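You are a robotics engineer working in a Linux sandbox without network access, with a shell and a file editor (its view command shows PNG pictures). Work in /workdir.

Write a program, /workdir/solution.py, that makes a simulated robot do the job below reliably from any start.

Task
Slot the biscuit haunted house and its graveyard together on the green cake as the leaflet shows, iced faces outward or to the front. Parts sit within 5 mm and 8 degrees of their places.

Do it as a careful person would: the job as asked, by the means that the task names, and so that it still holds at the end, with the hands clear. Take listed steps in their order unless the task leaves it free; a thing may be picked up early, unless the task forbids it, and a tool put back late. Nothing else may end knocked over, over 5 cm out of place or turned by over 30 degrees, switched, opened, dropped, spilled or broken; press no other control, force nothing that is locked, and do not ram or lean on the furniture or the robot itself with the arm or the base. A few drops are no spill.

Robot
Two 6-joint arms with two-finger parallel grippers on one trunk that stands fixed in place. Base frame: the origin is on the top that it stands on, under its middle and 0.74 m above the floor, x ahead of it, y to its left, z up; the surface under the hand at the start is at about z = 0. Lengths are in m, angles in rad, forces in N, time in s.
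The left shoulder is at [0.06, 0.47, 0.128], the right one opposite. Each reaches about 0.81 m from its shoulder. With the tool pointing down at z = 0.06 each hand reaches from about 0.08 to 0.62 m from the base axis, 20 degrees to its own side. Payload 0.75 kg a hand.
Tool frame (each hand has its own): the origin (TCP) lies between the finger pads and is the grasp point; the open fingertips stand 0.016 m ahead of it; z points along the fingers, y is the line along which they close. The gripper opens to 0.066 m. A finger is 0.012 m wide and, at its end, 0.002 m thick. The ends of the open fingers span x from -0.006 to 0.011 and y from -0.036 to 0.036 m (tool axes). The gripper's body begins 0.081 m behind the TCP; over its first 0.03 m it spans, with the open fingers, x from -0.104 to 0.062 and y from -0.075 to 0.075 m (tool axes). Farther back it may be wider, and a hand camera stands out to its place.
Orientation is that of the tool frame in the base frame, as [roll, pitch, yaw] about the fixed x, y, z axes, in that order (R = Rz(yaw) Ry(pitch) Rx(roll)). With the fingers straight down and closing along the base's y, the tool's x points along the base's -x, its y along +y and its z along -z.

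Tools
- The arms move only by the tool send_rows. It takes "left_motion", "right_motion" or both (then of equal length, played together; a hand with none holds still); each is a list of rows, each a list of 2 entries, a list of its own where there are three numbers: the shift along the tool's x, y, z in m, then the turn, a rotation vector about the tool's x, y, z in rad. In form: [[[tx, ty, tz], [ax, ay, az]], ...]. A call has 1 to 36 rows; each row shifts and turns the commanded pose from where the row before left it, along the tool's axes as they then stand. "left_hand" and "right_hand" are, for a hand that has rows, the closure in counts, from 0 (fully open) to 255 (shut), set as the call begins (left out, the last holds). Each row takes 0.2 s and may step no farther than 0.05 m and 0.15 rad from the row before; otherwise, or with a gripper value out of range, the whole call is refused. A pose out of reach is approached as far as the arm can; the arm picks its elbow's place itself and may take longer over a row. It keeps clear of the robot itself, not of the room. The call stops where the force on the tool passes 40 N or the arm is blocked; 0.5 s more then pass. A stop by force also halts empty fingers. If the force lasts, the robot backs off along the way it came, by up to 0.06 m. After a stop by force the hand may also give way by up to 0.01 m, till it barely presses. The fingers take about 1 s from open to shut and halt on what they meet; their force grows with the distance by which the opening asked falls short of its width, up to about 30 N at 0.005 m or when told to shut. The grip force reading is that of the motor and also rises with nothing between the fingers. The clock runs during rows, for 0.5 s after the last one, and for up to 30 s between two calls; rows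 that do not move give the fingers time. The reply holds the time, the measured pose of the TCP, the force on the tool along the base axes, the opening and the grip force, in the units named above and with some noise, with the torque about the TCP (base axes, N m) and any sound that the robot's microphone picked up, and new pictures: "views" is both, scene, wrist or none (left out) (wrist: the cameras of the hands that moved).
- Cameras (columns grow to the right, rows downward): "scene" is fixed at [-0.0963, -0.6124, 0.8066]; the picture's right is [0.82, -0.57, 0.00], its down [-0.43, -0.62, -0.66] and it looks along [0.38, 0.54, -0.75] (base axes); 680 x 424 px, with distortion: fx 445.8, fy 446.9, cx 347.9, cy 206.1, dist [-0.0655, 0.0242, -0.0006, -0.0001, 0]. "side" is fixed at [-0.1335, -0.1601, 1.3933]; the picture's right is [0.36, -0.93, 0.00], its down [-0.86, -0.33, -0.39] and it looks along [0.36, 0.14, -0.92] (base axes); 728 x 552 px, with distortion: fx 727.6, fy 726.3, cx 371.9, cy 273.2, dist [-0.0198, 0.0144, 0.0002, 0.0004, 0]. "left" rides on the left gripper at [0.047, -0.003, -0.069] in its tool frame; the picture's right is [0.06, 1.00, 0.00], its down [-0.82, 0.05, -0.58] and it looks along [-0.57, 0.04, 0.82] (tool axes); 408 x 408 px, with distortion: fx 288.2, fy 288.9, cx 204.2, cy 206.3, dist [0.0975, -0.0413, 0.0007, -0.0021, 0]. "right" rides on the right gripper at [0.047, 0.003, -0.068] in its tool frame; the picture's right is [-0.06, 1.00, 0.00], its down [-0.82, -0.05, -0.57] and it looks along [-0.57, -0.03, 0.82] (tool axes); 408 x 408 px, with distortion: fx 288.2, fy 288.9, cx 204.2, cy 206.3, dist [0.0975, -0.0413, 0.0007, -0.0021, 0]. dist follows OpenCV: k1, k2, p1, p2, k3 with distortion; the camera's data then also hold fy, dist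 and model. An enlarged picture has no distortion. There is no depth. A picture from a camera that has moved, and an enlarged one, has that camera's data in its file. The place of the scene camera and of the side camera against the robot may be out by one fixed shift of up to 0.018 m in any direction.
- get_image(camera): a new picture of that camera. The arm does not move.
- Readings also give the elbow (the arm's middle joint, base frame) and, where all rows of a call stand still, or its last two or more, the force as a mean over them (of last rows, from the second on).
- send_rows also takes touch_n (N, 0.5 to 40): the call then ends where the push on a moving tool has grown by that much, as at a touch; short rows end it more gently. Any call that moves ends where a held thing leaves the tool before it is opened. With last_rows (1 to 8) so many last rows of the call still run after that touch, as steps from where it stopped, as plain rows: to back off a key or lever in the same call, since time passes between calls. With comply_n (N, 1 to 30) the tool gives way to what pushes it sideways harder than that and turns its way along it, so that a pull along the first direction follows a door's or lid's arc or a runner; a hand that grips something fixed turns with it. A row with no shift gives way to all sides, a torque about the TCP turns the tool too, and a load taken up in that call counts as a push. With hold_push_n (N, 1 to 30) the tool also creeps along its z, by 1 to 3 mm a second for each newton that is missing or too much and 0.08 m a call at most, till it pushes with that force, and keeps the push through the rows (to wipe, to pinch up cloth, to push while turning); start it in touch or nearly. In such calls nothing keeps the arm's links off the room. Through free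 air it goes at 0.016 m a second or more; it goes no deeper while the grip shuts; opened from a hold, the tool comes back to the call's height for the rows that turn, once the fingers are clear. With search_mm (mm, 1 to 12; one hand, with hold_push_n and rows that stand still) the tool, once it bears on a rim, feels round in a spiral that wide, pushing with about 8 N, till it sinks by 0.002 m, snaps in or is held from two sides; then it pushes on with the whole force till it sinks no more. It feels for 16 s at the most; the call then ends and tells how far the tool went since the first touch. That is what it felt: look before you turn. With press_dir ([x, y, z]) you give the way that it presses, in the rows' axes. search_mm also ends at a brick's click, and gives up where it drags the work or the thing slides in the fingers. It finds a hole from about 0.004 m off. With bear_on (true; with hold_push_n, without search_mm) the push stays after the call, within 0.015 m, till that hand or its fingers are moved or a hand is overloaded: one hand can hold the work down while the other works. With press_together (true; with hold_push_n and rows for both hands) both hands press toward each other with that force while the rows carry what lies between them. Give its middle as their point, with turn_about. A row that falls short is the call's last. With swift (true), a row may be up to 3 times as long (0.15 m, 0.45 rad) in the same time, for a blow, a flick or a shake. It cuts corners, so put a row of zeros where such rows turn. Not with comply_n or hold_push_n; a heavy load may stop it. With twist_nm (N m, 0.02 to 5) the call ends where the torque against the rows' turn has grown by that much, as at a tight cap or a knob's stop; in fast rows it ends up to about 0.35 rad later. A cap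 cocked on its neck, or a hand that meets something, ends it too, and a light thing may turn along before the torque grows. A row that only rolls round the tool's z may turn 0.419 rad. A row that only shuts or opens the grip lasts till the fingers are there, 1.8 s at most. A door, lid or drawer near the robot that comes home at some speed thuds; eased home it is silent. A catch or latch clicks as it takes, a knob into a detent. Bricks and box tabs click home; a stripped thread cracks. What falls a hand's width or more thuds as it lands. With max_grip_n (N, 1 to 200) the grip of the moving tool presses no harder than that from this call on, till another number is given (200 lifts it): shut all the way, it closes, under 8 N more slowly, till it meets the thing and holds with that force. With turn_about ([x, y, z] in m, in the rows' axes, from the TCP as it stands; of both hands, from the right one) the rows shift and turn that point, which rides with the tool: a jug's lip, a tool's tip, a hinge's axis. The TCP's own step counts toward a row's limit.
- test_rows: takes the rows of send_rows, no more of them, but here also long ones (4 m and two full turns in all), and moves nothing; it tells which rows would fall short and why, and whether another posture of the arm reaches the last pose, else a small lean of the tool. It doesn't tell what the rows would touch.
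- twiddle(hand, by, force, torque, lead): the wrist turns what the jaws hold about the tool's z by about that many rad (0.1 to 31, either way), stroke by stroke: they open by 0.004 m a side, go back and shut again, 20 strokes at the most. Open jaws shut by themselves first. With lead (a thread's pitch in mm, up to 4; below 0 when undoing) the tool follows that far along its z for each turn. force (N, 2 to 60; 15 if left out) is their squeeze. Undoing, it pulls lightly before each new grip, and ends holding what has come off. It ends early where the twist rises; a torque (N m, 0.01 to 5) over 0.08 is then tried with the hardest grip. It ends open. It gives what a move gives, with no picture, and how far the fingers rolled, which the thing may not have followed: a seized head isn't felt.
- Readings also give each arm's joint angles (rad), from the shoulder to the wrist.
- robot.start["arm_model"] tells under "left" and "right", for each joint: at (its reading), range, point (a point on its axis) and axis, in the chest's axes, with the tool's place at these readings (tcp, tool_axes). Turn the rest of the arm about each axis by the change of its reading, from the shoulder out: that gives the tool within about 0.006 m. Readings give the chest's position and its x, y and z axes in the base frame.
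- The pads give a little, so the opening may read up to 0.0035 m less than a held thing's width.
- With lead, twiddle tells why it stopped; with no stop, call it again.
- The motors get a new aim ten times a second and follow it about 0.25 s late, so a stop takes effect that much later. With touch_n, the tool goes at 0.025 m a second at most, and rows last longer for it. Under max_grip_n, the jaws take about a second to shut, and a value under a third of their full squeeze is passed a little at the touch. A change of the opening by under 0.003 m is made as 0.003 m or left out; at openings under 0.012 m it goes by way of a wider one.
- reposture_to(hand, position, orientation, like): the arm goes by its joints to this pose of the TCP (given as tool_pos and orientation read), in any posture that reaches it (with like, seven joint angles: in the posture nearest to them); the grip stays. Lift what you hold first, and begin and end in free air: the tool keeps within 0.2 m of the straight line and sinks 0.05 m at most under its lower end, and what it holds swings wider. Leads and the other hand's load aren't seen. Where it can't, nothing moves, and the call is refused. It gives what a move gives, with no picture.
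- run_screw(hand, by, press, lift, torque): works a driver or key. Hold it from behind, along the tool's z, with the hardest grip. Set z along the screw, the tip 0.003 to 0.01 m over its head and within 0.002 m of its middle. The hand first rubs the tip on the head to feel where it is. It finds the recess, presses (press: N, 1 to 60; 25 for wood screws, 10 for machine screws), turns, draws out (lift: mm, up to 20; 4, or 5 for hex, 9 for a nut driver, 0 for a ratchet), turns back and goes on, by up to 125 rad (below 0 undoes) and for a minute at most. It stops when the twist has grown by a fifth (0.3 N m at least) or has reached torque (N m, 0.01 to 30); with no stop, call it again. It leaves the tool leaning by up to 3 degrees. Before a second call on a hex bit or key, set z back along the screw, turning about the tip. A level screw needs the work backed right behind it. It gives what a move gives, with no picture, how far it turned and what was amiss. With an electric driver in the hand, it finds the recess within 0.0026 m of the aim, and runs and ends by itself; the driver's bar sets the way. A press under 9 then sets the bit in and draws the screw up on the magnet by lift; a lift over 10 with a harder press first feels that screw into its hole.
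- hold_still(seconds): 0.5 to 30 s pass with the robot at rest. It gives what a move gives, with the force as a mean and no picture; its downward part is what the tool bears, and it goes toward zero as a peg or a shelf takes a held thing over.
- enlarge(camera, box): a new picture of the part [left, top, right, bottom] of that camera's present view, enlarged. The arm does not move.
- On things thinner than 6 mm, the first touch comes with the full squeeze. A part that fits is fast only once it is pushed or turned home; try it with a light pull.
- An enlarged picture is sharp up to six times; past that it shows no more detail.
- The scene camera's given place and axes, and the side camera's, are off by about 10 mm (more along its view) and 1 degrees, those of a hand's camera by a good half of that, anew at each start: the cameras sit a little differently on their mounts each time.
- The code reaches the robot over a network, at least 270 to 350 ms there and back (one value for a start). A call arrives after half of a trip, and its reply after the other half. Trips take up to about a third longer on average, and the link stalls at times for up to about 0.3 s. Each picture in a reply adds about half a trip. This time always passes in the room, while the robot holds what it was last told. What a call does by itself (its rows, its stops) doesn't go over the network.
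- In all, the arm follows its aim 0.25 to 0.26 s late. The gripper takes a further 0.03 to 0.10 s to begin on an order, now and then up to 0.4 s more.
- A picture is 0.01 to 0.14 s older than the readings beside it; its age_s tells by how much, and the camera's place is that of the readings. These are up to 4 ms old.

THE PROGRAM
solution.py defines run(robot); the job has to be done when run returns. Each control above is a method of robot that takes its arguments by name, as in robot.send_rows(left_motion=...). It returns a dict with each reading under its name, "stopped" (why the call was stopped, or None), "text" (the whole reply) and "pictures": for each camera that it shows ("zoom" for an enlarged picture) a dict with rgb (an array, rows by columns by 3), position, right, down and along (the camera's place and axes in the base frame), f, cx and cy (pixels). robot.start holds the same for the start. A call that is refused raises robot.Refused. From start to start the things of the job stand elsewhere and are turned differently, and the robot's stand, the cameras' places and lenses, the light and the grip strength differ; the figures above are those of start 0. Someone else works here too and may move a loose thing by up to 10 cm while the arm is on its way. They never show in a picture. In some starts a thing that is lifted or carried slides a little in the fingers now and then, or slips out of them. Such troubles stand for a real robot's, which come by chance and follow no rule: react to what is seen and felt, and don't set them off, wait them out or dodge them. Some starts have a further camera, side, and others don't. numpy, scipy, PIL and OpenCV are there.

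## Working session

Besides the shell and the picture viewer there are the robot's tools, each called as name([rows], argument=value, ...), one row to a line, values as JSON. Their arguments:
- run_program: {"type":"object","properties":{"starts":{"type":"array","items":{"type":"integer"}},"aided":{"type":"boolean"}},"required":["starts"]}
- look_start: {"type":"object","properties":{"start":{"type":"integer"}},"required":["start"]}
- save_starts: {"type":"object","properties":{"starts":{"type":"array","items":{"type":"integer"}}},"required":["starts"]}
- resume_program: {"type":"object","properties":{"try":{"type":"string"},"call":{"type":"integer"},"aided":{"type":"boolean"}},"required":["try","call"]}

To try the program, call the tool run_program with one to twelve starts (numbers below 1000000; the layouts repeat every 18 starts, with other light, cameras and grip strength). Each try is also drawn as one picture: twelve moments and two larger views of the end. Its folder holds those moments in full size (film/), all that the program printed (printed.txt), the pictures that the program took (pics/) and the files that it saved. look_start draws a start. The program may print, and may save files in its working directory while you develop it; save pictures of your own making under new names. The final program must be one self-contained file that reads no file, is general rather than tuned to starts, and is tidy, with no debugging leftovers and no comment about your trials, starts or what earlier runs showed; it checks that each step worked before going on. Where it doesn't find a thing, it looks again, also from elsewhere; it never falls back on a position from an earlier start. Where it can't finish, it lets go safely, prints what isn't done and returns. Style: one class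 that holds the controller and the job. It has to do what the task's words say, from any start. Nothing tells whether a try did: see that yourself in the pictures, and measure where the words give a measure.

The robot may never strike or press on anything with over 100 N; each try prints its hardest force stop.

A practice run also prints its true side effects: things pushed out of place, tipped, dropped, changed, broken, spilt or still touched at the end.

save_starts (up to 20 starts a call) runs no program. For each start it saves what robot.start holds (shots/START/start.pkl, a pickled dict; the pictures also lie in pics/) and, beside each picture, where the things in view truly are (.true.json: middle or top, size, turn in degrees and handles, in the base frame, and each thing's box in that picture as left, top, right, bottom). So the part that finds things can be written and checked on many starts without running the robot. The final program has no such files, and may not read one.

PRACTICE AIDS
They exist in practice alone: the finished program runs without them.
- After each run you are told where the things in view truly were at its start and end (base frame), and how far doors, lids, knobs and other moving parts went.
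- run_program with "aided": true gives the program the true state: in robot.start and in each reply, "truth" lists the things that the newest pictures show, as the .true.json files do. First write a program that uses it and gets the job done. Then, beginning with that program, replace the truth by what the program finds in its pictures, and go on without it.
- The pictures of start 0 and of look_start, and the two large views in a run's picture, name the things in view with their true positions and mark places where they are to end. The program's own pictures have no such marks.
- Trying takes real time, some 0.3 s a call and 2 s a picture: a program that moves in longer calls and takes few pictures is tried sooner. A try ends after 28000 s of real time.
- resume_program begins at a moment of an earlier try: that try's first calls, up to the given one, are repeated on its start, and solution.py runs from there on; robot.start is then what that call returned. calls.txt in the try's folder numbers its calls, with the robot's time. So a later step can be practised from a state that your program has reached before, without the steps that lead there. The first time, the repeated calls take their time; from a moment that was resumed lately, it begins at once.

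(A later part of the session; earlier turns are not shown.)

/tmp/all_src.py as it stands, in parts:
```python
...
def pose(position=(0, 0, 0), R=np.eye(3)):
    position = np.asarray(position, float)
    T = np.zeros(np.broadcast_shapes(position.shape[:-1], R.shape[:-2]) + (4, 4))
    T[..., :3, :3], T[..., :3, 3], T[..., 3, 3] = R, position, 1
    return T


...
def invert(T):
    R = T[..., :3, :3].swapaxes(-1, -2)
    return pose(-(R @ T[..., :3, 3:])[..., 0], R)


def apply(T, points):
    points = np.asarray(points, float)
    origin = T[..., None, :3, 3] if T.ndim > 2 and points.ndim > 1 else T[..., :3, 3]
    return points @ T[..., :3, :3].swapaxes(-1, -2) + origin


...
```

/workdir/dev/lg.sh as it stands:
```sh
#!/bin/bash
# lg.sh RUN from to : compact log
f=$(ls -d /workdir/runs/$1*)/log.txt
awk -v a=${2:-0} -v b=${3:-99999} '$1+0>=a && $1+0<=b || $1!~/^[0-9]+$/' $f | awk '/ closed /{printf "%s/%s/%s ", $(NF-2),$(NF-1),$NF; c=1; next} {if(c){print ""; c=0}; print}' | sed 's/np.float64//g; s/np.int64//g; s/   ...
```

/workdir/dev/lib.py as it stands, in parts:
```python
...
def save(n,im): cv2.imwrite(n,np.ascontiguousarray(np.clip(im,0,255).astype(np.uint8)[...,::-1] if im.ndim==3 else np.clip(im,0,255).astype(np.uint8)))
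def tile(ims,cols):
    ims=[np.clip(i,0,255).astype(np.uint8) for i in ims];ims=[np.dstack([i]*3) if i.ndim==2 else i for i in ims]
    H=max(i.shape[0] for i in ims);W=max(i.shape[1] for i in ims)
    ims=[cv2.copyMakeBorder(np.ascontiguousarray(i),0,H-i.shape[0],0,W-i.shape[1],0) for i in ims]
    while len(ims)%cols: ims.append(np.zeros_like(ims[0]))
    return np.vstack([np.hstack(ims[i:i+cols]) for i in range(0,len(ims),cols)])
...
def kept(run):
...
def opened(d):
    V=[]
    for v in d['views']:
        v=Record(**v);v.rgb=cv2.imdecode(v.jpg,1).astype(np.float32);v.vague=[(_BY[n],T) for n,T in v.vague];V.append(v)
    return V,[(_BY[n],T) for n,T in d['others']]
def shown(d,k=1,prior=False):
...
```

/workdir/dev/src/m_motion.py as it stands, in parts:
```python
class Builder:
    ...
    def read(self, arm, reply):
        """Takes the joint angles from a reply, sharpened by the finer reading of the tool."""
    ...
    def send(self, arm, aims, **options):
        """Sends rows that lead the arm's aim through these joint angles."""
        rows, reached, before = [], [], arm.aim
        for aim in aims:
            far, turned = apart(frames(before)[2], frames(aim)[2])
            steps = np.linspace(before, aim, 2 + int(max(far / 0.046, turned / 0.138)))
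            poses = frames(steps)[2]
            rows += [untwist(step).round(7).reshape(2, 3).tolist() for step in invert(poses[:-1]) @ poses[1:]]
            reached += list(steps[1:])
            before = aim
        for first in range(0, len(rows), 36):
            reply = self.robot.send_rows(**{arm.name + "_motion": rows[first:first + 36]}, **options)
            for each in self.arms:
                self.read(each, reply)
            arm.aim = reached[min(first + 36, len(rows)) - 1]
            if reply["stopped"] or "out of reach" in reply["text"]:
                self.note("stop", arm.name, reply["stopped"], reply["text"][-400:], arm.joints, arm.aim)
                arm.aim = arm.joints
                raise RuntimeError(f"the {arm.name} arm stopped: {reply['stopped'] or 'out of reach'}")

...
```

run_program(starts=[0,3,4,7,11,16])

```text
start 0: the program ran to its end; ended at 1218 s after 499 calls; force stops 0; side effects: hh side0 broken; hh roof1 is still touched; picture: runs/037_start0/film.png
truly, at the start (base frame, m): gingerbread house front middle [0.432, 0.345, 0.078], turned -91.0 degrees; gingerbread side wall middle [0.283, 0.41, 0.047], turned -91.0 degrees; gingerbread side wall middle [0.281, 0.286, 0.047], turned -91.0 degrees; split tree biscuit middle [0.358, 0.406, 0.057], turned -91.0 degrees; pointed tree biscuit middle [0.356, 0.286, 0.055], turned -91.0 degrees; ghost biscuit middle [0.211, 0.257, 0.041], turned -91.0 degrees; gravestone biscuit middle [0.214, 0.445, 0.035], turned -91.0 degrees; gravestone biscuit middle [0.213, 0.383, 0.035], turned -91.0 degrees; gravestone biscuit middle [0.212, 0.321, 0.035], turned -91.0 degrees; plain gingerbread gable middle [0.45, -0.32, 0.078], turned -90.0 degrees; bat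 biscuit middle [0.285, -0.32, 0.041], turned -90.0 degrees; roof biscuit middle [0.34, -0.32, 0.053], turned -90.0 degrees; roof biscuit middle [0.395, -0.32, 0.053], turned -90.0 degrees; sugar pumpkin middle [0.304, -0.503, 0.023], turned -19.0 degrees; fence biscuit middle [0.23, -0.235, 0.032], turned -90.0 degrees; fence biscuit middle [0.23, -0.328, 0.032], turned -90.0 degrees
truly, at the end (base frame, m): gingerbread house front middle [0.33, 0.045, 0.078], turned -90.0 degrees; gingerbread side wall middle [0.38, 0.144, 0.025], turned -99.0 degrees; gingerbread side wall middle [0.38, -0.003, 0.047], turned 0.0 degrees; split tree biscuit middle [0.358, 0.406, 0.057], turned -91.0 degrees; pointed tree biscuit middle [0.356, 0.286, 0.055], turned -91.0 degrees; ghost biscuit middle [0.211, 0.257, 0.041], turned -91.0 degrees; gravestone biscuit middle [0.214, 0.445, 0.035], turned -91.0 degrees; gravestone biscuit middle [0.213, 0.383, 0.035], turned -91.0 degrees; gravestone biscuit middle [0.212, 0.321, 0.035], turned -91.0 degrees; plain gingerbread gable middle [0.43, 0.045, 0.078], turned -90.0 degrees; bat biscuit middle [0.38, 0.045, 0.161], turned 180.0 degrees; roof biscuit middle [0.124, 0.076, 0.004], turned 135.0 degrees; roof biscuit middle [0.375, 0.358, 0.253], turned -12.0 degrees; sugar pumpkin middle [0.304, -0.503, 0.023], turned -19.0 degrees; fence biscuit middle [0.23, -0.235, 0.032], turned -90.0 degrees; fence biscuit middle [0.23, -0.328, 0.032], turned -90.0 degrees
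side wall: its rack has moved
side wall: it does not go in
roof: it is not to be seen in the fingers
roof: it is not to be seen in the fingers
roof: it does not sit right
FAILED roof
roof: the left arm stopped: stopped in row 4 (left hand): the held thing left the tool; the commanded pose is now the measured one
roof: the left arm stopped: stopped in row 4 (left hand): the held thing left the tool; the commanded pose is now the measured one
roof: no grip takes it there
FAILED roof
calls 499 pics 123 robot s 852 all s 900 cpu 47

start 3: the program ran to its end; ended at 774 s after 285 calls; force stops 0; side effects: hh roof1 is still touched; picture: runs/037_start3/film.png
truly, at the start (base frame, m): gingerbread house front middle [0.394, 0.354, 0.078], turned -104.0 degrees; gingerbread side wall middle [0.264, 0.452, 0.047], turned -104.0 degrees; gingerbread side wall middle [0.233, 0.331, 0.047], turned -104.0 degrees; split tree biscuit middle [0.336, 0.431, 0.057], turned -104.0 degrees; pointed tree biscuit middle [0.307, 0.315, 0.055], turned -104.0 degrees; ghost biscuit middle [0.158, 0.32, 0.041], turned -104.0 degrees; gravestone biscuit middle [0.205, 0.502, 0.035], turned -104.0 degrees; gravestone biscuit middle [0.189, 0.442, 0.035], turned -104.0 degrees; gravestone biscuit middle [0.174, 0.382, 0.035], turned -104.0 degrees; plain gingerbread gable middle [0.472, -0.3, 0.078], turned -87.0 degrees; bat biscuit middle [0.307, -0.308, 0.041], turned -87.0 degrees; roof biscuit middle [0.362, -0.305, 0.053], turned -87.0 degrees; roof biscuit middle [0.417, -0.303, 0.053], turned -87.0 degrees; sugar pumpkin middle [0.015, -0.194, 0.023], turned -13.0 degrees; fence biscuit middle [0.248, -0.226, 0.032], turned -87.0 degrees; fence biscuit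 middle [0.253, -0.319, 0.032], turned -87.0 degrees
truly, at the end (base frame, m): gingerbread house front middle [0.33, 0.095, 0.078], turned -90.0 degrees; gingerbread side wall middle [0.38, 0.047, 0.047], turned 0.0 degrees; gingerbread side wall middle [0.38, 0.143, 0.047], turned 180.0 degrees; split tree biscuit middle [0.336, 0.431, 0.057], turned -104.0 degrees; pointed tree biscuit middle [0.307, 0.315, 0.055], turned -104.0 degrees; ghost biscuit middle [0.158, 0.32, 0.041], turned -104.0 degrees; gravestone biscuit middle [0.205, 0.502, 0.035], turned -104.0 degrees; gravestone biscuit middle [0.189, 0.442, 0.035], turned -104.0 degrees; gravestone biscuit middle [0.174, 0.382, 0.035], turned -104.0 degrees; plain gingerbread gable middle [0.43, 0.095, 0.078], turned -90.0 degrees; bat biscuit middle [0.38, 0.094, 0.161], turned 0.0 degrees; roof biscuit middle [0.362, -0.305, 0.053], turned -87.0 degrees; roof biscuit middle [0.333, -0.353, 0.266], turned 0.0 degrees; sugar pumpkin middle [0.015, -0.194, 0.023], turned -13.0 degrees; fence biscuit middle [0.248, -0.226, 0.032], turned -87.0 degrees; fence biscuit middle [0.253, -0.319, 0.032], turned -87.0 degrees
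roof: it is not to be seen in the fingers
roof: it is not to be seen in the fingers
roof: it is not to be seen in the fingers
FAILED roof
calls 285 pics 72 robot s 520 all s 553 cpu 32

start 4: the program ran to its end; ended at 798 s after 272 calls; force stops 0; side effects: hh roof0 is still touched; picture: runs/037_start4/film.png
truly, at the start (base frame, m): gingerbread house front middle [0.44, 0.359, 0.078], turned -90.0 degrees; gingerbread side wall middle [0.29, 0.421, 0.047], turned -90.0 degrees; gingerbread side wall middle [0.29, 0.297, 0.047], turned -90.0 degrees; split tree biscuit middle [0.365, 0.419, 0.057], turned -90.0 degrees; pointed tree biscuit middle [0.365, 0.299, 0.055], turned -90.0 degrees; ghost biscuit middle [0.22, 0.267, 0.041], turned -90.0 degrees; gravestone biscuit middle [0.22, 0.455, 0.035], turned -90.0 degrees; gravestone biscuit middle [0.22, 0.393, 0.035], turned -90.0 degrees; gravestone biscuit middle [0.22, 0.331, 0.035], turned -90.0 degrees; plain gingerbread gable middle [0.45, -0.27, 0.078], turned -90.0 degrees; bat biscuit middle [0.285, -0.27, 0.041], turned -90.0 degrees; roof biscuit middle [0.34, -0.27, 0.053], turned -90.0 degrees; roof biscuit middle [0.395, -0.27, 0.053], turned -90.0 degrees; sugar pumpkin middle [0.225, -0.46, 0.023], turned 39.0 degrees; fence biscuit middle [0.23, -0.185, 0.032], turned -90.0 degrees; fence biscuit middle [0.23, -0.278, 0.032], turned -90.0 degrees
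truly, at the end (base frame, m): gingerbread house front middle [0.33, 0.095, 0.078], turned -90.0 degrees; gingerbread side wall middle [0.38, 0.143, 0.047], turned -180.0 degrees; gingerbread side wall middle [0.29, 0.297, 0.047], turned -90.0 degrees; split tree biscuit middle [0.365, 0.419, 0.057], turned -90.0 degrees; pointed tree biscuit middle [0.365, 0.299, 0.055], turned -90.0 degrees; ghost biscuit middle [0.22, 0.267, 0.041], turned -90.0 degrees; gravestone biscuit middle [0.22, 0.455, 0.035], turned -90.0 degrees; gravestone biscuit middle [0.22, 0.393, 0.035], turned -90.0 degrees; gravestone biscuit middle [0.22, 0.331, 0.035], turned -90.0 degrees; plain gingerbread gable middle [0.43, 0.095, 0.078], turned -90.0 degrees; bat biscuit middle [0.285, -0.27, 0.041], turned -90.0 degrees; roof biscuit middle [0.345, -0.361, 0.28], turned 180.0 degrees; roof biscuit middle [0.381, 0.134, 0.116], turned 180.0 degrees; sugar pumpkin middle [0.225, -0.46, 0.023], turned 39.0 degrees; fence biscuit middle [0.23, -0.185, 0.032], turned -90.0 degrees; fence biscuit middle [0.23, -0.278, 0.032], turned -90.0 degrees
side wall: it is not where it was
side wall: its rack has moved
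side wall: its rack has moved
side wall: its rack has moved
side wall: its rack has moved
FAILED side wall
bat: its rack has moved
bat: its rack has moved
bat: its rack has moved
FAILED bat
roof: it is not to be seen in the fingers
roof: it is not to be seen in the fingers
roof: it is not to be seen in the fingers
FAILED roof
calls 272 pics 70 robot s 492 all s 541 cpu 45

start 7: the program ran to its end; ended at 916 s after 401 calls; force stops 0; side effects: none; picture: runs/037_start7/film.png
truly, at the start (base frame, m): gingerbread house front middle [0.427, 0.371, 0.078], turned -84.0 degrees; gingerbread side wall middle [0.272, 0.417, 0.047], turned -84.0 degrees; gingerbread side wall middle [0.284, 0.294, 0.047], turned -84.0 degrees; split tree biscuit middle [0.347, 0.423, 0.057], turned -84.0 degrees; pointed tree biscuit middle [0.359, 0.303, 0.055], turned -84.0 degrees; ghost biscuit middle [0.218, 0.257, 0.041], turned -84.0 degrees; gravestone biscuit middle [0.199, 0.444, 0.035], turned -84.0 degrees; gravestone biscuit middle [0.205, 0.382, 0.035], turned -84.0 degrees; gravestone biscuit middle [0.211, 0.321, 0.035], turned -84.0 degrees; plain gingerbread gable middle [0.515, -0.356, 0.078], turned -91.0 degrees; bat biscuit middle [0.35, -0.353, 0.041], turned -91.0 degrees; roof biscuit middle [0.405, -0.354, 0.053], turned -91.0 degrees; roof biscuit middle [0.46, -0.355, 0.053], turned -91.0 degrees; sugar pumpkin middle [0.052, -0.099, 0.023], turned 41.0 degrees; fence biscuit middle [0.297, -0.267, 0.032], turned -91.0 degrees; fence biscuit middle [0.295, -0.36, 0.032], turned -91.0 degrees
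truly, at the end (base frame, m): gingerbread house front middle [0.33, 0.045, 0.078], turned -90.0 degrees; gingerbread side wall middle [0.38, -0.003, 0.047], turned 0.0 degrees; gingerbread side wall middle [0.38, 0.093, 0.047], turned 180.0 degrees; split tree biscuit middle [0.347, 0.423, 0.057], turned -84.0 degrees; pointed tree biscuit middle [0.359, 0.303, 0.055], turned -84.0 degrees; ghost biscuit middle [0.218, 0.257, 0.041], turned -84.0 degrees; gravestone biscuit middle [0.199, 0.444, 0.035], turned -84.0 degrees; gravestone biscuit middle [0.205, 0.382, 0.035], turned -84.0 degrees; gravestone biscuit middle [0.211, 0.321, 0.035], turned -84.0 degrees; plain gingerbread gable middle [0.43, 0.045, 0.078], turned -90.0 degrees; bat biscuit middle [0.379, 0.045, 0.161], turned 0.0 degrees; roof biscuit middle [0.198, -0.091, 0.078], turned 125.0 degrees; roof biscuit middle [0.46, -0.355, 0.053], turned -91.0 degrees; sugar pumpkin middle [0.052, -0.099, 0.023], turned 41.0 degrees; fence biscuit middle [0.297, -0.267, 0.032], turned -91.0 degrees; fence biscuit middle [0.295, -0.36, 0.032], turned -91.0 degrees
plain gable: it does not go in
roof: the fingers did not close on it
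roof: lost
roof: lost
FAILED roof
([[self.plan(part, later).cost for part in spare] for later in places])
                       ~~~~~~~~~^^^^^^^^^^^^^
  File "solution.py", line 1307, in plan
    firsts = [(arm, grips, self.taking_cost(arm, part, grips, quality)) for arm in self.arms]
                           ~~~~~~~~~~~~~~~~^^^^^^^^^^^^^^^^^^^^^^^^^^^
  File "solution.py", line 1254, in taking_cost
    T, out = part.pose @ grips, way_out(part.shape, grips)
             ~~~~~~~~~~^~~~~~~
ValueError: matmul: Input operand 0 does not have enough dimensions (has 0, gufunc core with signature (n?,k),(k,m?)->(n?,m?) requires 1)

calls 401 pics 80 robot s 621 all s 654 cpu 32

start 11: the program ran to its end; ended at 803 s after 297 calls; force stops 0; side effects: hh roof1 is still touched; picture: runs/037_start11/film.png
truly, at the start (base frame, m): gingerbread house front middle [0.441, 0.385, 0.078], turned -88.0 degrees; gingerbread side wall middle [0.288, 0.441, 0.047], turned -88.0 degrees; gingerbread side wall middle [0.293, 0.317, 0.047], turned -88.0 degrees; split tree biscuit middle [0.363, 0.442, 0.057], turned -88.0 degrees; pointed tree biscuit middle [0.368, 0.322, 0.055], turned -88.0 degrees; ghost biscuit middle [0.224, 0.284, 0.041], turned -88.0 degrees; gravestone biscuit middle [0.217, 0.472, 0.035], turned -88.0 degrees; gravestone biscuit middle [0.219, 0.41, 0.035], turned -88.0 degrees; gravestone biscuit middle [0.222, 0.348, 0.035], turned -88.0 degrees; plain gingerbread gable middle [0.442, -0.262, 0.078], turned -93.0 degrees; bat biscuit middle [0.278, -0.254, 0.041], turned -93.0 degrees; roof biscuit middle [0.333, -0.257, 0.053], turned -93.0 degrees; roof biscuit middle [0.388, -0.259, 0.053], turned -93.0 degrees;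 sugar pumpkin middle [0.081, -0.192, 0.023], turned -122.0 degrees; fence biscuit middle [0.227, -0.167, 0.032], turned -93.0 degrees; fence biscuit middle [0.222, -0.26, 0.032], turned -93.0 degrees
truly, at the end (base frame, m): gingerbread house front middle [0.33, 0.095, 0.078], turned -90.0 degrees; gingerbread side wall middle [0.38, 0.143, 0.047], turned -180.0 degrees; gingerbread side wall middle [0.38, 0.047, 0.047], turned 0.0 degrees; split tree biscuit middle [0.363, 0.442, 0.057], turned -88.0 degrees; pointed tree biscuit middle [0.368, 0.322, 0.055], turned -88.0 degrees; ghost biscuit middle [0.224, 0.284, 0.041], turned -88.0 degrees; gravestone biscuit middle [0.217, 0.472, 0.035], turned -88.0 degrees; gravestone biscuit middle [0.219, 0.41, 0.035], turned -88.0 degrees; gravestone biscuit middle [0.222, 0.348, 0.035], turned -88.0 degrees; plain gingerbread gable middle [0.43, 0.095, 0.078], turned -90.0 degrees; bat biscuit middle [0.381, 0.094, 0.161], turned 0.0 degrees; roof biscuit middle [0.333, -0.257, 0.053], turned -93.0 degrees; roof biscuit middle [0.367, -0.362, 0.291], turned 178.0 degrees; sugar pumpkin middle [0.081, -0.192, 0.023], turned -122.0 degrees; fence biscuit middle [0.226, -0.167, 0.032], turned -93.0 degrees; fence biscuit middle [0.222, -0.26, 0.032], turned -93.0 degrees
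side wall: it does not go in
roof: it is not to be seen in the fingers
roof: it is not to be seen in the fingers
roof: it is not to be seen in the fingers
FAILED roof
calls 297 pics 77 robot s 533 all s 573 cpu 39

start 16: the program ran to its end; ended at 968 s after 369 calls; force stops 0; side effects: hh side1 broken; hh roof1 is still touched; picture: runs/037_start16/film.png
truly, at the start (base frame, m): gingerbread house front middle [0.433, 0.497, 0.078], turned -92.0 degrees; gingerbread side wall middle [0.286, 0.565, 0.047], turned -92.0 degrees; gingerbread side wall middle [0.28, 0.441, 0.047], turned -92.0 degrees; split tree biscuit middle [0.361, 0.56, 0.057], turned -92.0 degrees; pointed tree biscuit middle [0.355, 0.44, 0.055], turned -92.0 degrees; ghost biscuit middle [0.209, 0.414, 0.041], turned -92.0 degrees; gravestone biscuit middle [0.217, 0.602, 0.035], turned -92.0 degrees; gravestone biscuit middle [0.215, 0.54, 0.035], turned -92.0 degrees; gravestone biscuit middle [0.212, 0.478, 0.035], turned -92.0 degrees; plain gingerbread gable middle [0.431, -0.166, 0.078], turned -93.0 degrees; bat biscuit middle [0.266, -0.159, 0.041], turned -93.0 degrees; roof biscuit middle [0.321, -0.161, 0.053], turned -93.0 degrees; roof biscuit middle [0.376, -0.164, 0.053], turned -93.0 degrees; sugar pumpkin middle [0.319, -0.308, 0.012], turned 38.0 degrees; fence biscuit middle [0.215, -0.071, 0.032], turned -93.0 degrees; fence biscuit middle [0.211, -0.164, 0.032], turned -93.0 degrees
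truly, at the end (base frame, m): gingerbread house front middle [0.33, 0.195, 0.078], turned -91.0 degrees; gingerbread side wall middle [0.38, 0.147, 0.047], turned 0.0 degrees; gingerbread side wall middle [0.38, 0.251, 0.047], turned -180.0 degrees; split tree biscuit middle [0.361, 0.56, 0.057], turned -92.0 degrees; pointed tree biscuit middle [0.355, 0.44, 0.055], turned -92.0 degrees; ghost biscuit middle [0.209, 0.414, 0.041], turned -92.0 degrees; gravestone biscuit middle [0.217, 0.602, 0.035], turned -92.0 degrees; gravestone biscuit middle [0.215, 0.54, 0.035], turned -92.0 degrees; gravestone biscuit middle [0.212, 0.478, 0.035], turned -92.0 degrees; plain gingerbread gable middle [0.43, 0.195, 0.078], turned -90.0 degrees; bat biscuit middle [0.38, 0.195, 0.161], turned 0.0 degrees; roof biscuit middle [0.303, 0.3, 0.027], turned -121.0 degrees; roof biscuit middle [0.348, -0.361, 0.282], turned 180.0 degrees; sugar pumpkin middle [0.319, -0.308, 0.012], turned 38.0 degrees; fence biscuit middle [0.215, -0.071, 0.032], turned -93.0 degrees; fence biscuit middle [0.211, -0.164, 0.032], turned -93.0 degrees
side wall: it does not sit right
side wall: it is not where it was
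side wall: it is not where it was
FAILED side wall
roof: it is not to be seen in the fingers
roof: it is not to be seen in the fingers
roof: the left arm stopped: stopped in row 3 (right hand): the held thing left the tool; the commanded pose is now the measured one
roof: it is not to be seen in the fingers
FAILED roof
calls 369 pics 85 robot s 665 all s 703 cpu 37
```

```bash
cd /workdir/dev; ./lg.sh 037_start0 | grep -v "true up\|travel\|vantage\| cake \|settled" | sed -n '5,200p' | cut -c1-170 | awk '/=====/{n++} n>=3 && n<=4' | head -70
```

```text
129 ===== side wall
129 choose [[0.2, 0.2], [11.9, 8.8]]
129 plan side wall left 0.175 [-3.47 72.77 0. ] [-0.05 -1. 0. ]
132 rack left 0.7 210 [-3.3 -2.59 0. 0. 0. -1.71]
132 fit side wall [(0.85)] 64 [ 0. 0.01 0.01 -0.01 -0.18 -0. ]
10.5/5.9/2.1 
147 fit side wall [(0.95), (0.95)] 158 [-1.12 -2.19 -0.49 0.39 0.54 0.58]
147 squeeze 5.9 2.4
151 fit side wall [(0.45), (0.43)] 178 [-1.1 -0.6 0.94 -0.54 1.26 0.56]
151 squeeze 5.1 3.4
158 entered [ 0.11 8.9 0.88 -0.08 3.38 0.37]
160 fit side wall [(0.39), (0.47)] 159 [-0.64 1.46 -1.79 -1.35 3.31 3.26]
160 squeeze 5.9 5.5
160 found [ 4.59 10.6 1.66 -27.01 60.97 58.88]
166 fit side wall [(0.52), (0.48)] 209 [-0.89 0.26 -0.48 0.24 -1.25 -1.2 ]
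166 PLACED side wall 0.523 [-0.89 0.26 -0.48 0.24 -1.25 -1.2 ]
166 ===== side wall
166 plan side wall left 7.749 handover [17.37 56.04 0. ] [-0.78 -0.63 0. ]
168 rack left 0.75 336 [ 5.58 -2.24 0. 0. 0. -7.43]
171 rack left 0.75 857 [-1.86 1.63 0. 0. 0. 5.74]
171 TROUBLE side wall its rack has moved
171 plan side wall left 8.055 handover [17.96 49.03 0. ] [-0.77 -0.64 0. ]
174 rack left 0.72 321 [ 1.47 0.09 0. 0. 0. -0.39]
174 fit side wall [(0.91)] 92 [ 0.18 -0.11 0.26 -0.34 -0.22 -0.19]
10.5/5.9/3.3 
184 fit side wall [(0.64), (0.93)] 144 [-0.32 -0.4 3.94 -0.69 -0.49 1.44]
184 squeeze 5.9 3.6
187 fit side wall [(0.93)] 64 [ 0. 0.18 -0.07 -0.22 -0.03 -0.09]
187 squeeze 5.9 3.5
10.5/5.9/1.5 10.5/5.9/2.6 
209 replan 0.689 
214 fit side wall [(0.85), (0.84)] 170 [-3.22 -1.69 1.11 -0.63 -0.06 0.61]
214 squeeze 5.9 3.2
219 fit side wall [(0.67), (0.73)] 176 [ 1.93 0.16 -1.8 0.8 -1.24 -0.83]
219 squeeze 5.9 3.0
222 fit side wall [(0.82), (0.91)] 153 [ 0.28 -0.49 0.7 -1.26 1.28 0.26]
222 squeeze 5.9 2.9
225 fit side wall [(0.67), (0.76)] 177 [-0.99 -2.29 0.26 1.8 0.11 0.36]
225 squeeze 5.9 3.0
228 entered [ 0.63 12.5 -0.3 -0.51 2.18 4.67]
230 fit side wall [(0.82), (0.9)] 158 [ 1.22 2.88 -0.47 -1.93 -0.14 -1.13]
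230 squeeze 5.9 3.1
230 found [ 0.07 15.22 1.71 -34.15 -1.51 -14.97]
233 fit side wall [(0.82), (0.84)] 155 [-0.81 -0.46 0.84 -0.15 -0.02 -0.49]
233 squeeze 5.9 2.8
236 entered [ 1.33 14.22 -1.64 8.79 4.31 8.11]
238 fit side wall [(0.73), (0.74)] 173 [ 0.59 2.34 -1.27 0.47 -0.2 0.21]
238 squeeze 5.9 2.8
238 found [ 1.53 15.95 -2.23 12.64 -1.6 10.16]
241 fit side wall [(0.89), (0.88)] 175 [-0.01 -1.28 0.16 0.06 0.3 0.54]
241 squeeze 5.9 2.3
247 entered [ 0.17 13.25 0.66 0.99 -6.1 0.92]
249 fit side wall [(0.78), (0.86)] 158 [-1.22 0.52 1.58 1.71 -0.19 1.06]
249 squeeze 5.9 3.3
249 found [ 0.19 13.28 0.26 30.54 -9.77 19.84]
249 TROUBLE side wall it does not go in
250 plan side wall right 0.697 [ 6.65 75. -1.14] [ 0.3 -0.95 0.02]
254 fit side wall [(0.84), (0.96)] 115 [-4.32 1.5 1.6 0.18 3.02 0.58]
254 squeeze 5.9 3.5
259 fit side wall [(0.6), (0.73)] 161 [ 4.85 -1.63 -0.36 -1.51 -2.47 -1.38]
259 squeeze 5.9 3.2
262 fit side wall [(0.83), (0.83)] 178 [-0.87 -0.58 -0.71 0.86 -0.59 -0.31]
262 squeeze 5.9 3.5
268 entered [-0.15 13.71 -0.77 5.05 -2.28 1.67]
270 fit side wall [(0.96), (0.96)] 155 [ 0.43 0.79 -0.89 -2.54 -0.06 0.39]
270 squeeze 5.9 3.4
270 found [ 0.93 14.08 1.56 -38.15 -3.92 7.21]
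273 fit side wall [(0.94), (0.94)] 154 [ 0.18 -0.08 -0.2 -0.66 0.03 -0.44]
273 squeeze 5.9 3.3
278 entered [ 1.87 13.59 -2.29 6.75 1.91 6.57]
```

View /workdir/runs/037_start0/film.png

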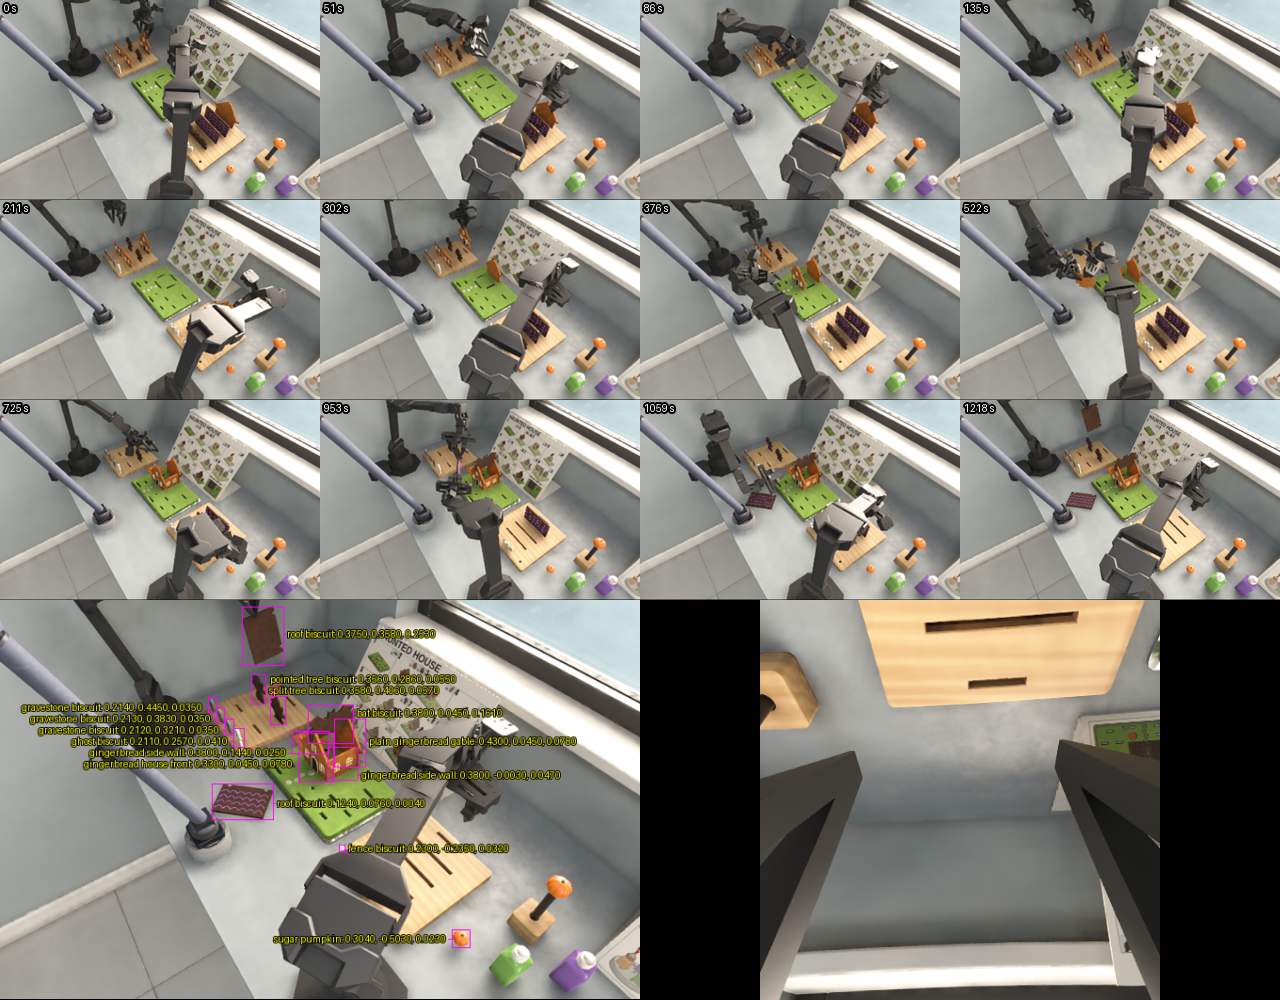

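```bash
cd /workdir/dev; cat show.py; python show.py 037_start0 147 166 1 4; ./lg.sh 037_start0 140 166 | cut -c1-150
```

```text
# show.py run first last [scale] [cols] [name]
from lib import *
a=sys.argv;k=int(a[4]) if len(a)>4 else 1;cols=int(a[5]) if len(a)>5 else 4
ims=[im for d in kept(a[1]) if int(a[2])<=d['call']<=int(a[3]) and (len(a)<7 or a[6] in d['name']) for im in shown(d,k,k>1)]
print(len(ims));save('/tmp/a.png',tile(ims[:20],cols))
7
10.5/5.9/2.1 
143 travel left 3 [-0.86 0.51 0.91 0.01 1.69 -1.23] [387.06 94.89 208.19]
144 vantage right 120 [6.63] [0.21] [20.65] [90.22]
144 travel right 4 [ 0.8 0.28 1.71 0.93 0.56 -1.78] [378.08 -22.87 151.88]
147 true up right 0.78 56 [ 0.38 0.01 0.05 -0.28 0.95 1.27]
147 fit side wall [(0.95), (0.95)] 158 [-1.12 -2.19 -0.49 0.39 0.54 0.58]
147 squeeze 5.9 2.4
147 settled left 0 [ 0.7 0.76 1.96 -5.63 -11.37 -6.88]
150 true up right 0.9 42 [ 0.52 0.5 -0.24 -0.63 -0.73 1.21]
151 true up left 0.63 36 [ 0.93 0.58 -0.83 0.02 -0.47 -0.75]
151 fit side wall [(0.45), (0.43)] 178 [-1.1 -0.6 0.94 -0.54 1.26 0.56]
151 squeeze 5.1 3.4
157 settled left 6 [ 0.5 -0.22 0.31 0.34 0.97 -2.27]
158 entered [ 0.11 8.9 0.88 -0.08 3.38 0.37]
159 true up right 0.89 29 [ 0.64 0.34 0.01 0.35 -0.37 0.94]
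160 true up left 0.52 27 [ 1.38 1.17 0.56 0.25 -0.08 -0.74]
160 fit side wall [(0.39), (0.47)] 159 [-0.64 1.46 -1.79 -1.35 3.31 3.26]
160 squeeze 5.9 5.5
160 found [ 4.59 10.6 1.66 -27.01 60.97 58.88]
162 settled left 1 [-0.15 -0.22 0.52 -8.95 -0.8 6.23]
165 true up right 0.95 27 [ 0.75 0.15 0.14 0.18 -0.91 0.77]
166 true up left 0.35 40 [-1.45 0.01 0.76 -0.38 -0.1 -0.34]
166 fit side wall [(0.52), (0.48)] 209 [-0.89 0.26 -0.48 0.24 -1.25 -1.2 ]
166 PLACED side wall 0.523 [-0.89 0.26 -0.48 0.24 -1.25 -1.2 ]
166 ===== side wall
166 plan side wall left 7.749 handover [17.37 56.04 0. ] [-0.78 -0.63 0. ]
166 travel left 5 [-1.1 0.49 1.54 0.36 1.89 0.47] [272.58 208.79 105.02]
right_grasp_force: 3.1
right_joint angles: [0.511, -0.033, 0.0, 2.1, 0.016, 1.025, -1.073]
right_elbow: [0.1029, -0.4459, 0.4301]
right joints allow a turn about the tool's z of: [4.014, -1.92]
chest position: [-0.0, 0.0, 0.1282]
chest axes: [[1.0, 0.0, 0.0], [0.0, 1.0, 0.0], [0.0, 0.0, 1.0]]
stopped in row 1 (right hand): the held thing left the tool; the commanded pose is now the measured one [ 0.51 -0.03 2.1 0.02 1.02 -1.07] [ 0.51 -0.04
right_grasp_force: 3.2
right_joint angles: [1.511, 0.185, 0.0, 2.112, -2.164, 0.675, -0.625]
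right_elbow: [0.067, -0.356, 0.4121]
left joints allow a turn about the tool's z of: [4.887, -1.047]
chest position: [-0.0, 0.0, 0.1282]
chest axes: [[1.0, 0.0, 0.0], [0.0, 1.0, 0.0], [0.0, 0.0, 1.0]]
stopped in row 1 (right hand): the held thing left the tool; the commanded pose is now the measured one [-1. 0.27 1.22 -0.39 1.58 -1.93] [-1. 0.26 1.2
right_grasp_force: 0.1
right_joint angles: [0.476, 0.298, 0.0, 1.618, 1.169, 1.115, 2.131]
right_elbow: [0.189, -0.403, 0.397]
left joints allow a turn about the tool's z of: [2.793, -3.316]
chest position: [-0.0, 0.0, 0.1282]
chest axes: [[1.0, 0.0, 0.0], [0.0, 1.0, 0.0], [0.0, 0.0, 1.0]]
stopped in row 4 (left hand): the held thing left the tool; the commanded pose is now the measured one [-1.4 0.44 1.81 1.57 1.05 0.28] [-1.4 0.42 1.81
right_grasp_force: 0.0
right_joint angles: [0.476, 0.298, 0.0, 1.618, 1.169, 1.115, 2.131]
right_elbow: [0.189, -0.403, 0.397]
left joints allow a turn about the tool's z of: [2.793, -3.316]
chest position: [-0.0, 0.0, 0.1282]
chest axes: [[1.0, 0.0, 0.0], [0.0, 1.0, 0.0], [0.0, 0.0, 1.0]]
stopped in row 4 (left hand): the held thing left the tool; the commanded pose is now the measured one [-1.41 0.34 1.84 1.53 1. 0.29] [-1.41 0.29 1.85
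```

View /tmp/a.png

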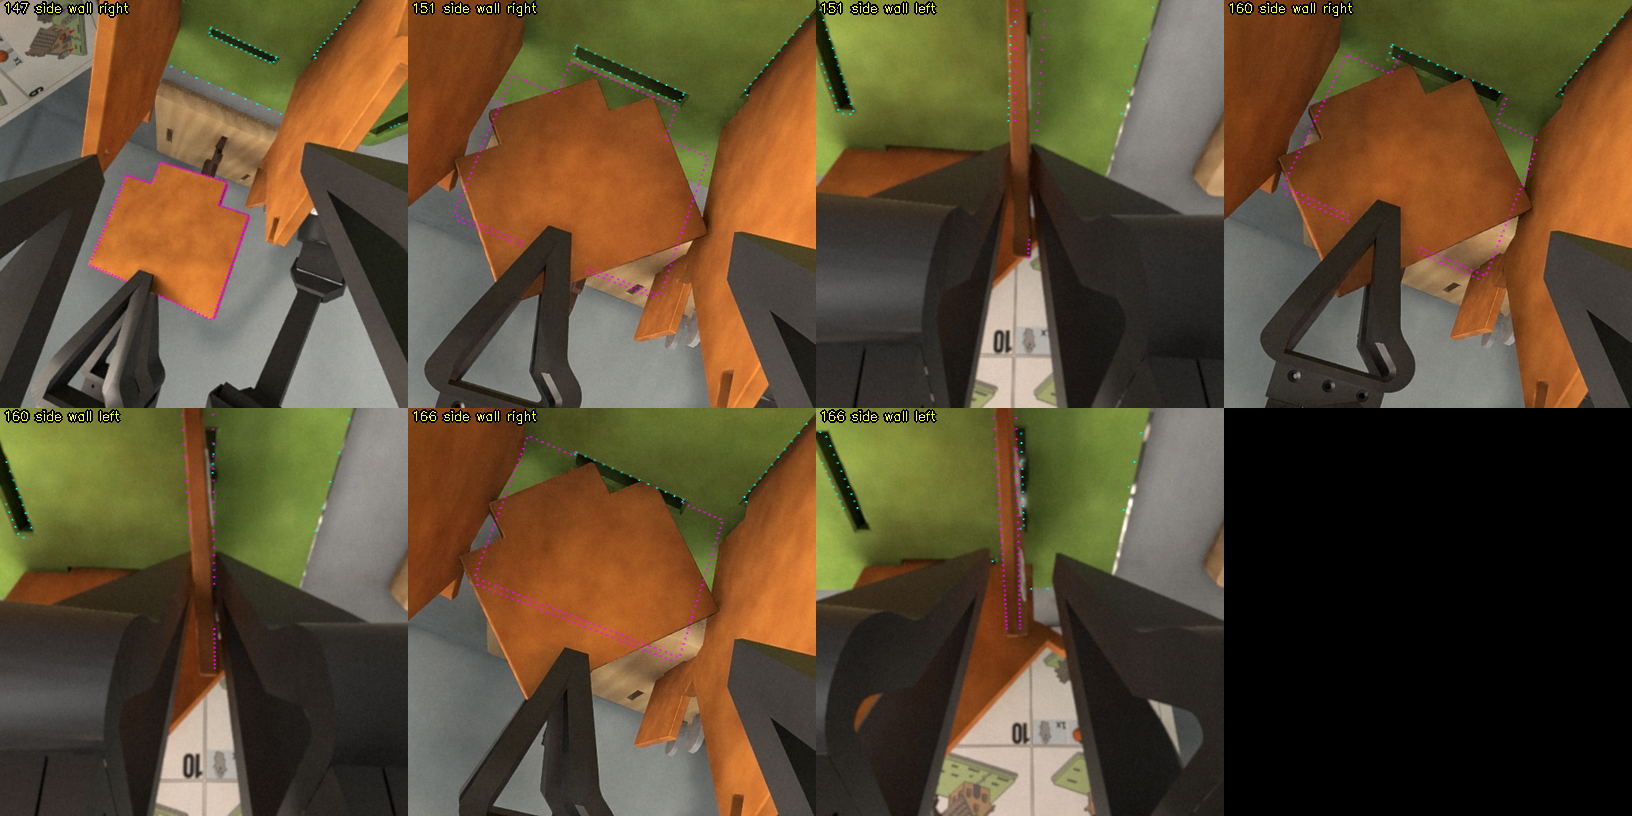

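```bash
cd /workdir/dev; python - <<'E'
s=open('src/m_motion.py').read()
s=s.replace('''self.note("stop", arm.name, reply["stopped"], reply["text"][-400:], arm.joints, arm.aim)''','''self.note("stop", arm.name, (reply["stopped"] or "reach")[:90], arm.gap * 1e3, arm.squeeze)''')
open('src/m_motion.py','w').write(s)
E
for s in 0 3 4 7 11 16; do echo "--- $s"; grep -h "=====\|entered\|found\|PLACED" ../runs/037_start$s/log.txt | sed 's/  */ /g; s/\[ /[/' | awk '/=====/{k=$3" "$4} /entered/{e=$3" "$4" "$5} /found/{printf "%s %s | ent %s | fnd %s %s %s r %.0f %.0f %.0f\n",$1,k,e,$3,$4,$5,$6,$7,$8} /PLACED/{print "   ",$0}' ; done | cut -c1-110
```

```text
--- 0
73 plain gable | ent [0.67 9.85 0.3 | fnd [0.24 9.07 0.62 r -8 -1 -10
    80 PLACED plain gable 0.929 [0.1 0.84 0.05 0.01 0.14 -0.58]
108 house front | ent [1.41 15.05 -1.34 | fnd [0.49 14.67 0.19 r -6 2 2
117 house front | ent [1.02 11.47 -0.47 | fnd [2. 17.46 -1.77 r 8 1 8
124 house front | ent [-0.18 4.95 -0.53 | fnd [-0.39 5.63 1.08 r -23 -4 -14
    129 PLACED house front 0.888 [-0.05 1.25 1.26 -0.42 0.35 0.01]
160 side wall | ent [0.11 8.9 0.88 | fnd [4.59 10.6 1.66 r -27 61 59
    166 PLACED side wall 0.523 [-0.89 0.26 -0.48 0.24 -1.25 -1.2 ]
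230 side wall | ent [0.63 12.5 -0.3 | fnd [0.07 15.22 1.71 r -34 -2 -15
238 side wall | ent [1.33 14.22 -1.64 | fnd [1.53 15.95 -2.23 r 13 -2 10
249 side wall | ent [0.17 13.25 0.66 | fnd [0.19 13.28 0.26 r 31 -10 20
270 side wall | ent [-0.15 13.71 -0.77 | fnd [0.93 14.08 1.56 r -38 -4 7
280 side wall | ent [1.87 13.59 -2.29 | fnd [0.76 16.86 -3.42 r 28 -3 9
294 side wall | ent [-1.73 7.57 0.18 | fnd [-1.16 5.16 2.52 r -28 -1 7
    299 PLACED side wall 0.722 [0.83 -1.14 0.89 -0.38 0.05 0.68]
339 bat  | ent [-1.09 17.19 0.15 | fnd [-1.57 16.85 0.9 r 9 28 -10
    344 PLACED bat 0.753 [-1.01 -1.95 -2.26 1.99 0.01 -0.71]
429 roof  | ent [-0.48 7.95 4.34 | fnd [-0.8 6.13 -0.8 r 48 -23 21
    436 PLACED roof 0.511 [-3.49 2.58 -0.38 0.44 0.14 -0.2 ]
--- 3
77 plain gable | ent [-0.36 12.15 0.67 | fnd [0.15 10.81 0.11 r 5 -0 -3
    82 PLACED plain gable 0.835 [-0.32 0.83 0.34 0.55 -0.09 0.22]
117 house front | ent [-0.41 8.71 -0.15 | fnd [-1.66 8.73 0.34 r -12 -8 -15
    122 PLACED house front 0.905 [-1.12 -0.11 -0.19 0.35 -0.31 -0.44]
146 side wall | ent [-0.98 12.72 -0.29 | fnd [-2.01 12.48 2.51 r -41 3 3
    152 PLACED side wall 0.936 [-0.89 -0.45 0.67 -0.8 0.1 -0.33]
184 side wall | ent [1.87 13.59 0.8 | fnd [1.07 14.33 -0.79 r 19 -1 -4
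195 side wall | ent [1.29 13.83 1.8 | fnd [0.45 13.68 -0.62 r 17 -4 -1
205 side wall | ent [0.73 11.77 0.7 | fnd [-0.4 11.42 -1.2 r 11 -2 -21
    210 PLACED side wall 0.795 [0.33 -0.06 0.1 -0.16 -0.68 0.59]
243 bat  | ent [-0.91 18.95 1.17 | fnd [-0.59 17.9 0.92 r -3 -1 -3
    249 PLACED bat 0.825 [-0.01 -1.22 -0.18 0.53 -0.06 0.1 ]
--- 4
73 plain gable | ent [-0.49 11.54 -0.46 | fnd [-1.09 11.05 -2.57 r 26 -7 -12
    82 PLACED plain gable 0.845 [-0.73 0.31 -0.03 -0.13 0.12 -0.09]
114 house front | ent [0.87 10.12 1.12 | fnd [-0.3 10.14 1.91 r -22 -6 -9
    119 PLACED house front 0.755 [0.57 0.77 0.92 -0.37 0.24 0.52]
151 side wall | ent [-0.02 11.11 0.21 | fnd [-0.43 11.4 0.41 r -13 -0 2
    156 PLACED side wall 0.866 [-0.04 -0.16 -0.13 0.35 -0.11 -0.63]
223 roof  | ent [0. 5.22 4.01 | fnd [-0.41 5.29 5.57 r -5 -1 8
    228 PLACED roof 0.907 [0.73 0.13 -1.66 1.07 -0.03 -0.93]
--- 7
80 plain gable | ent [-1.45 14.21 -2.69 | fnd [-0.86 14.33 -2.36 r 14 -9 -9
91 plain gable | ent [-0.92 14.09 -2.11 | fnd [-0.6 13.83 -0.26 r -3 -1 -14
102 plain gable | ent [-2.52 15.69 0.12 | fnd [-0.36 16.8 0.52 r 6 4 -1
119 plain gable | ent [0.33 9.49 -1.12 | fnd [-0.54 8.71 -0.72 r 5 -3 -6
    126 PLACED plain gable 0.954 [-0.92 0.43 -0.06 -0.09 -0.04 -0.03]
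157 house front | ent [0.93 11.19 -1.96 | fnd [-0.44 11.45 -2.39 r 5 9 -3
    162 PLACED house front 0.867 [-0.92 -0.58 -1.13 0.64 0.46 -0.47]
191 side wall | ent [-0.29 12.74 -1.68 | fnd [-0.09 12.35 2.79 r -24 -4 -6
    197 PLACED side wall 0.856 [1.07 -0.59 0.82 -0.49 -0.13 0.12]
244 side wall | ent [1.85 12.05 0.48 | fnd [-0.66 13.11 1.13 r -11 -7 -24
257 side wall | ent [1.25 12.03 -0.28 | fnd [0.8 12.31 1.49 r -23 -9 -5
    262 PLACED side wall 0.86 [0.56 0.73 0.01 -1.32 0.31 0.67]
288 bat  | ent [-0.62 21.81 -1.01 | fnd [-1.62 21.16 0.39 r 1 -1 8
    294 PLACED bat 0.864 [0.04 0.42 0.15 -0.96 -0.2 0.37]
--- 11
77 plain gable | ent [0.64 11.37 -1.63 | fnd [-0.5 10.91 -0.06 r -7 8 -19
    83 PLACED plain gable 0.882 [-0.46 0.86 0.5 -0.08 -0.2 0.21]
111 house front | ent [-0.36 10.97 0.17 | fnd [-0.66 10.8 1.71 r -9 -12 1
    118 PLACED house front 0.828 [-0.7 1.03 0.97 -0.52 0.48 -0.18]
148 side wall | ent [0.5 11.03 1.24 | fnd [-0.65 11.88 2.15 r -1 3 -22
    154 PLACED side wall 0.914 [-0.92 -0.43 1.02 -1.2 -0.15 -0.58]
186 side wall | ent [-0.19 13.79 0.13 | fnd [-0.09 14.5 -1.16 r 12 9 5
193 side wall | ent [0.78 12.42 1.39 | fnd [0.04 14.03 -1.71 r 23 7 8
205 side wall | ent [1.22 12.11 0.72 | fnd [0.4 13.84 -2.07 r 35 8 -7
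221 side wall | ent [-0.34 12.87 0.95 | fnd [0.16 12.44 -0.45 r 4 2 -1
    227 PLACED side wall 0.943 [0.53 -0.06 0.02 0.24 -0.07 0.39]
255 bat  | ent [0.72 19.98 0.09 | fnd [0.84 20.04 0.39 r -6 -1 -2
    261 PLACED bat 0.757 [0.3 -0.17 -0.63 0.98 -0.23 0.35]
--- 16
81 plain gable | ent [0.69 12.33 -0.68 | fnd [0.73 12.41 0.29 r 1 -3 1
    86 PLACED plain gable 0.955 [0.34 0.98 0.61 0.04 -0.31 0.56]
121 house front | ent [-1.2 10.29 -0.29 | fnd [-0.44 10.37 0.18 r -3 5 5
    126 PLACED house front 0.805 [0.02 0.77 -0.37 0.12 -0.34 -0.66]
157 side wall | ent [-1.17 11.31 -1.23 | fnd [-1.71 4.41 -2.44 r 8 28 10
    165 PLACED side wall 0.587 [-1.96 2.8 -0.78 3.29 3.06 1.5 ]
201 side wall | ent [0.39 12.36 0.31 | fnd [0.18 11.66 -0.64 r -1 -3 1
    207 PLACED side wall 0.881 [-0.04 0.4 0.67 0.03 0.04 0.26]
240 bat  | ent [0.13 18.89 0.73 | fnd [-0.56 17.96 -0.04 r -2 2 -2
    245 PLACED bat 0.832 [-0.22 -0.44 -0.65 0.76 -0.59 0.47]
316 roof  | ent [-0.28 6.81 5.17 | fnd [-0.62 8.54 4.25 r -19 -19 3
    322 PLACED roof 0.486 [-0.97 0.02 -1.25 -0.41 3.88 2.44]
```

```bash
cd /workdir/dev; python - <<'E'
from lib import *
ims=[]
for run,c in (('037_start4',73),('037_start7',191),('037_start11',205)):
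    d=[d for d in kept(run) if d['call']==c][-1]; ims+=shown(d,1)
    V,_=opened(d); print([ (v.rgb.shape,v.focal.round()) for v in V])
    for v in V: print(run, apply(invert(d['result']),v.pose[:3,3])*1e3)
ims=[cv2.resize(i,None,fx=1.4,fy=1.4,interpolation=cv2.INTER_CUBIC) for i in ims]
save('/tmp/a.png',tile(ims[0::2]+ims[1::2],3))
E
```

```text
[((408, 408, 3), array([538., 538.])), ((408, 408, 3), array([288., 289.]))]
037_start4 [ 39.82 147.06 254.35]
037_start4 [101.39 119.16   7.68]
[((408, 408, 3), array([698., 698.])), ((408, 408, 3), array([288., 289.]))]
037_start7 [ -15.28  200.8  -239.7 ]
037_start7 [-41.33 156.13  13.1 ]
[((408, 408, 3), array([706., 706.])), ((408, 408, 3), array([288., 289.]))]
037_start11 [-14.67 148.76 272.29]
037_start11 [-42.26 134.07   5.69]
```

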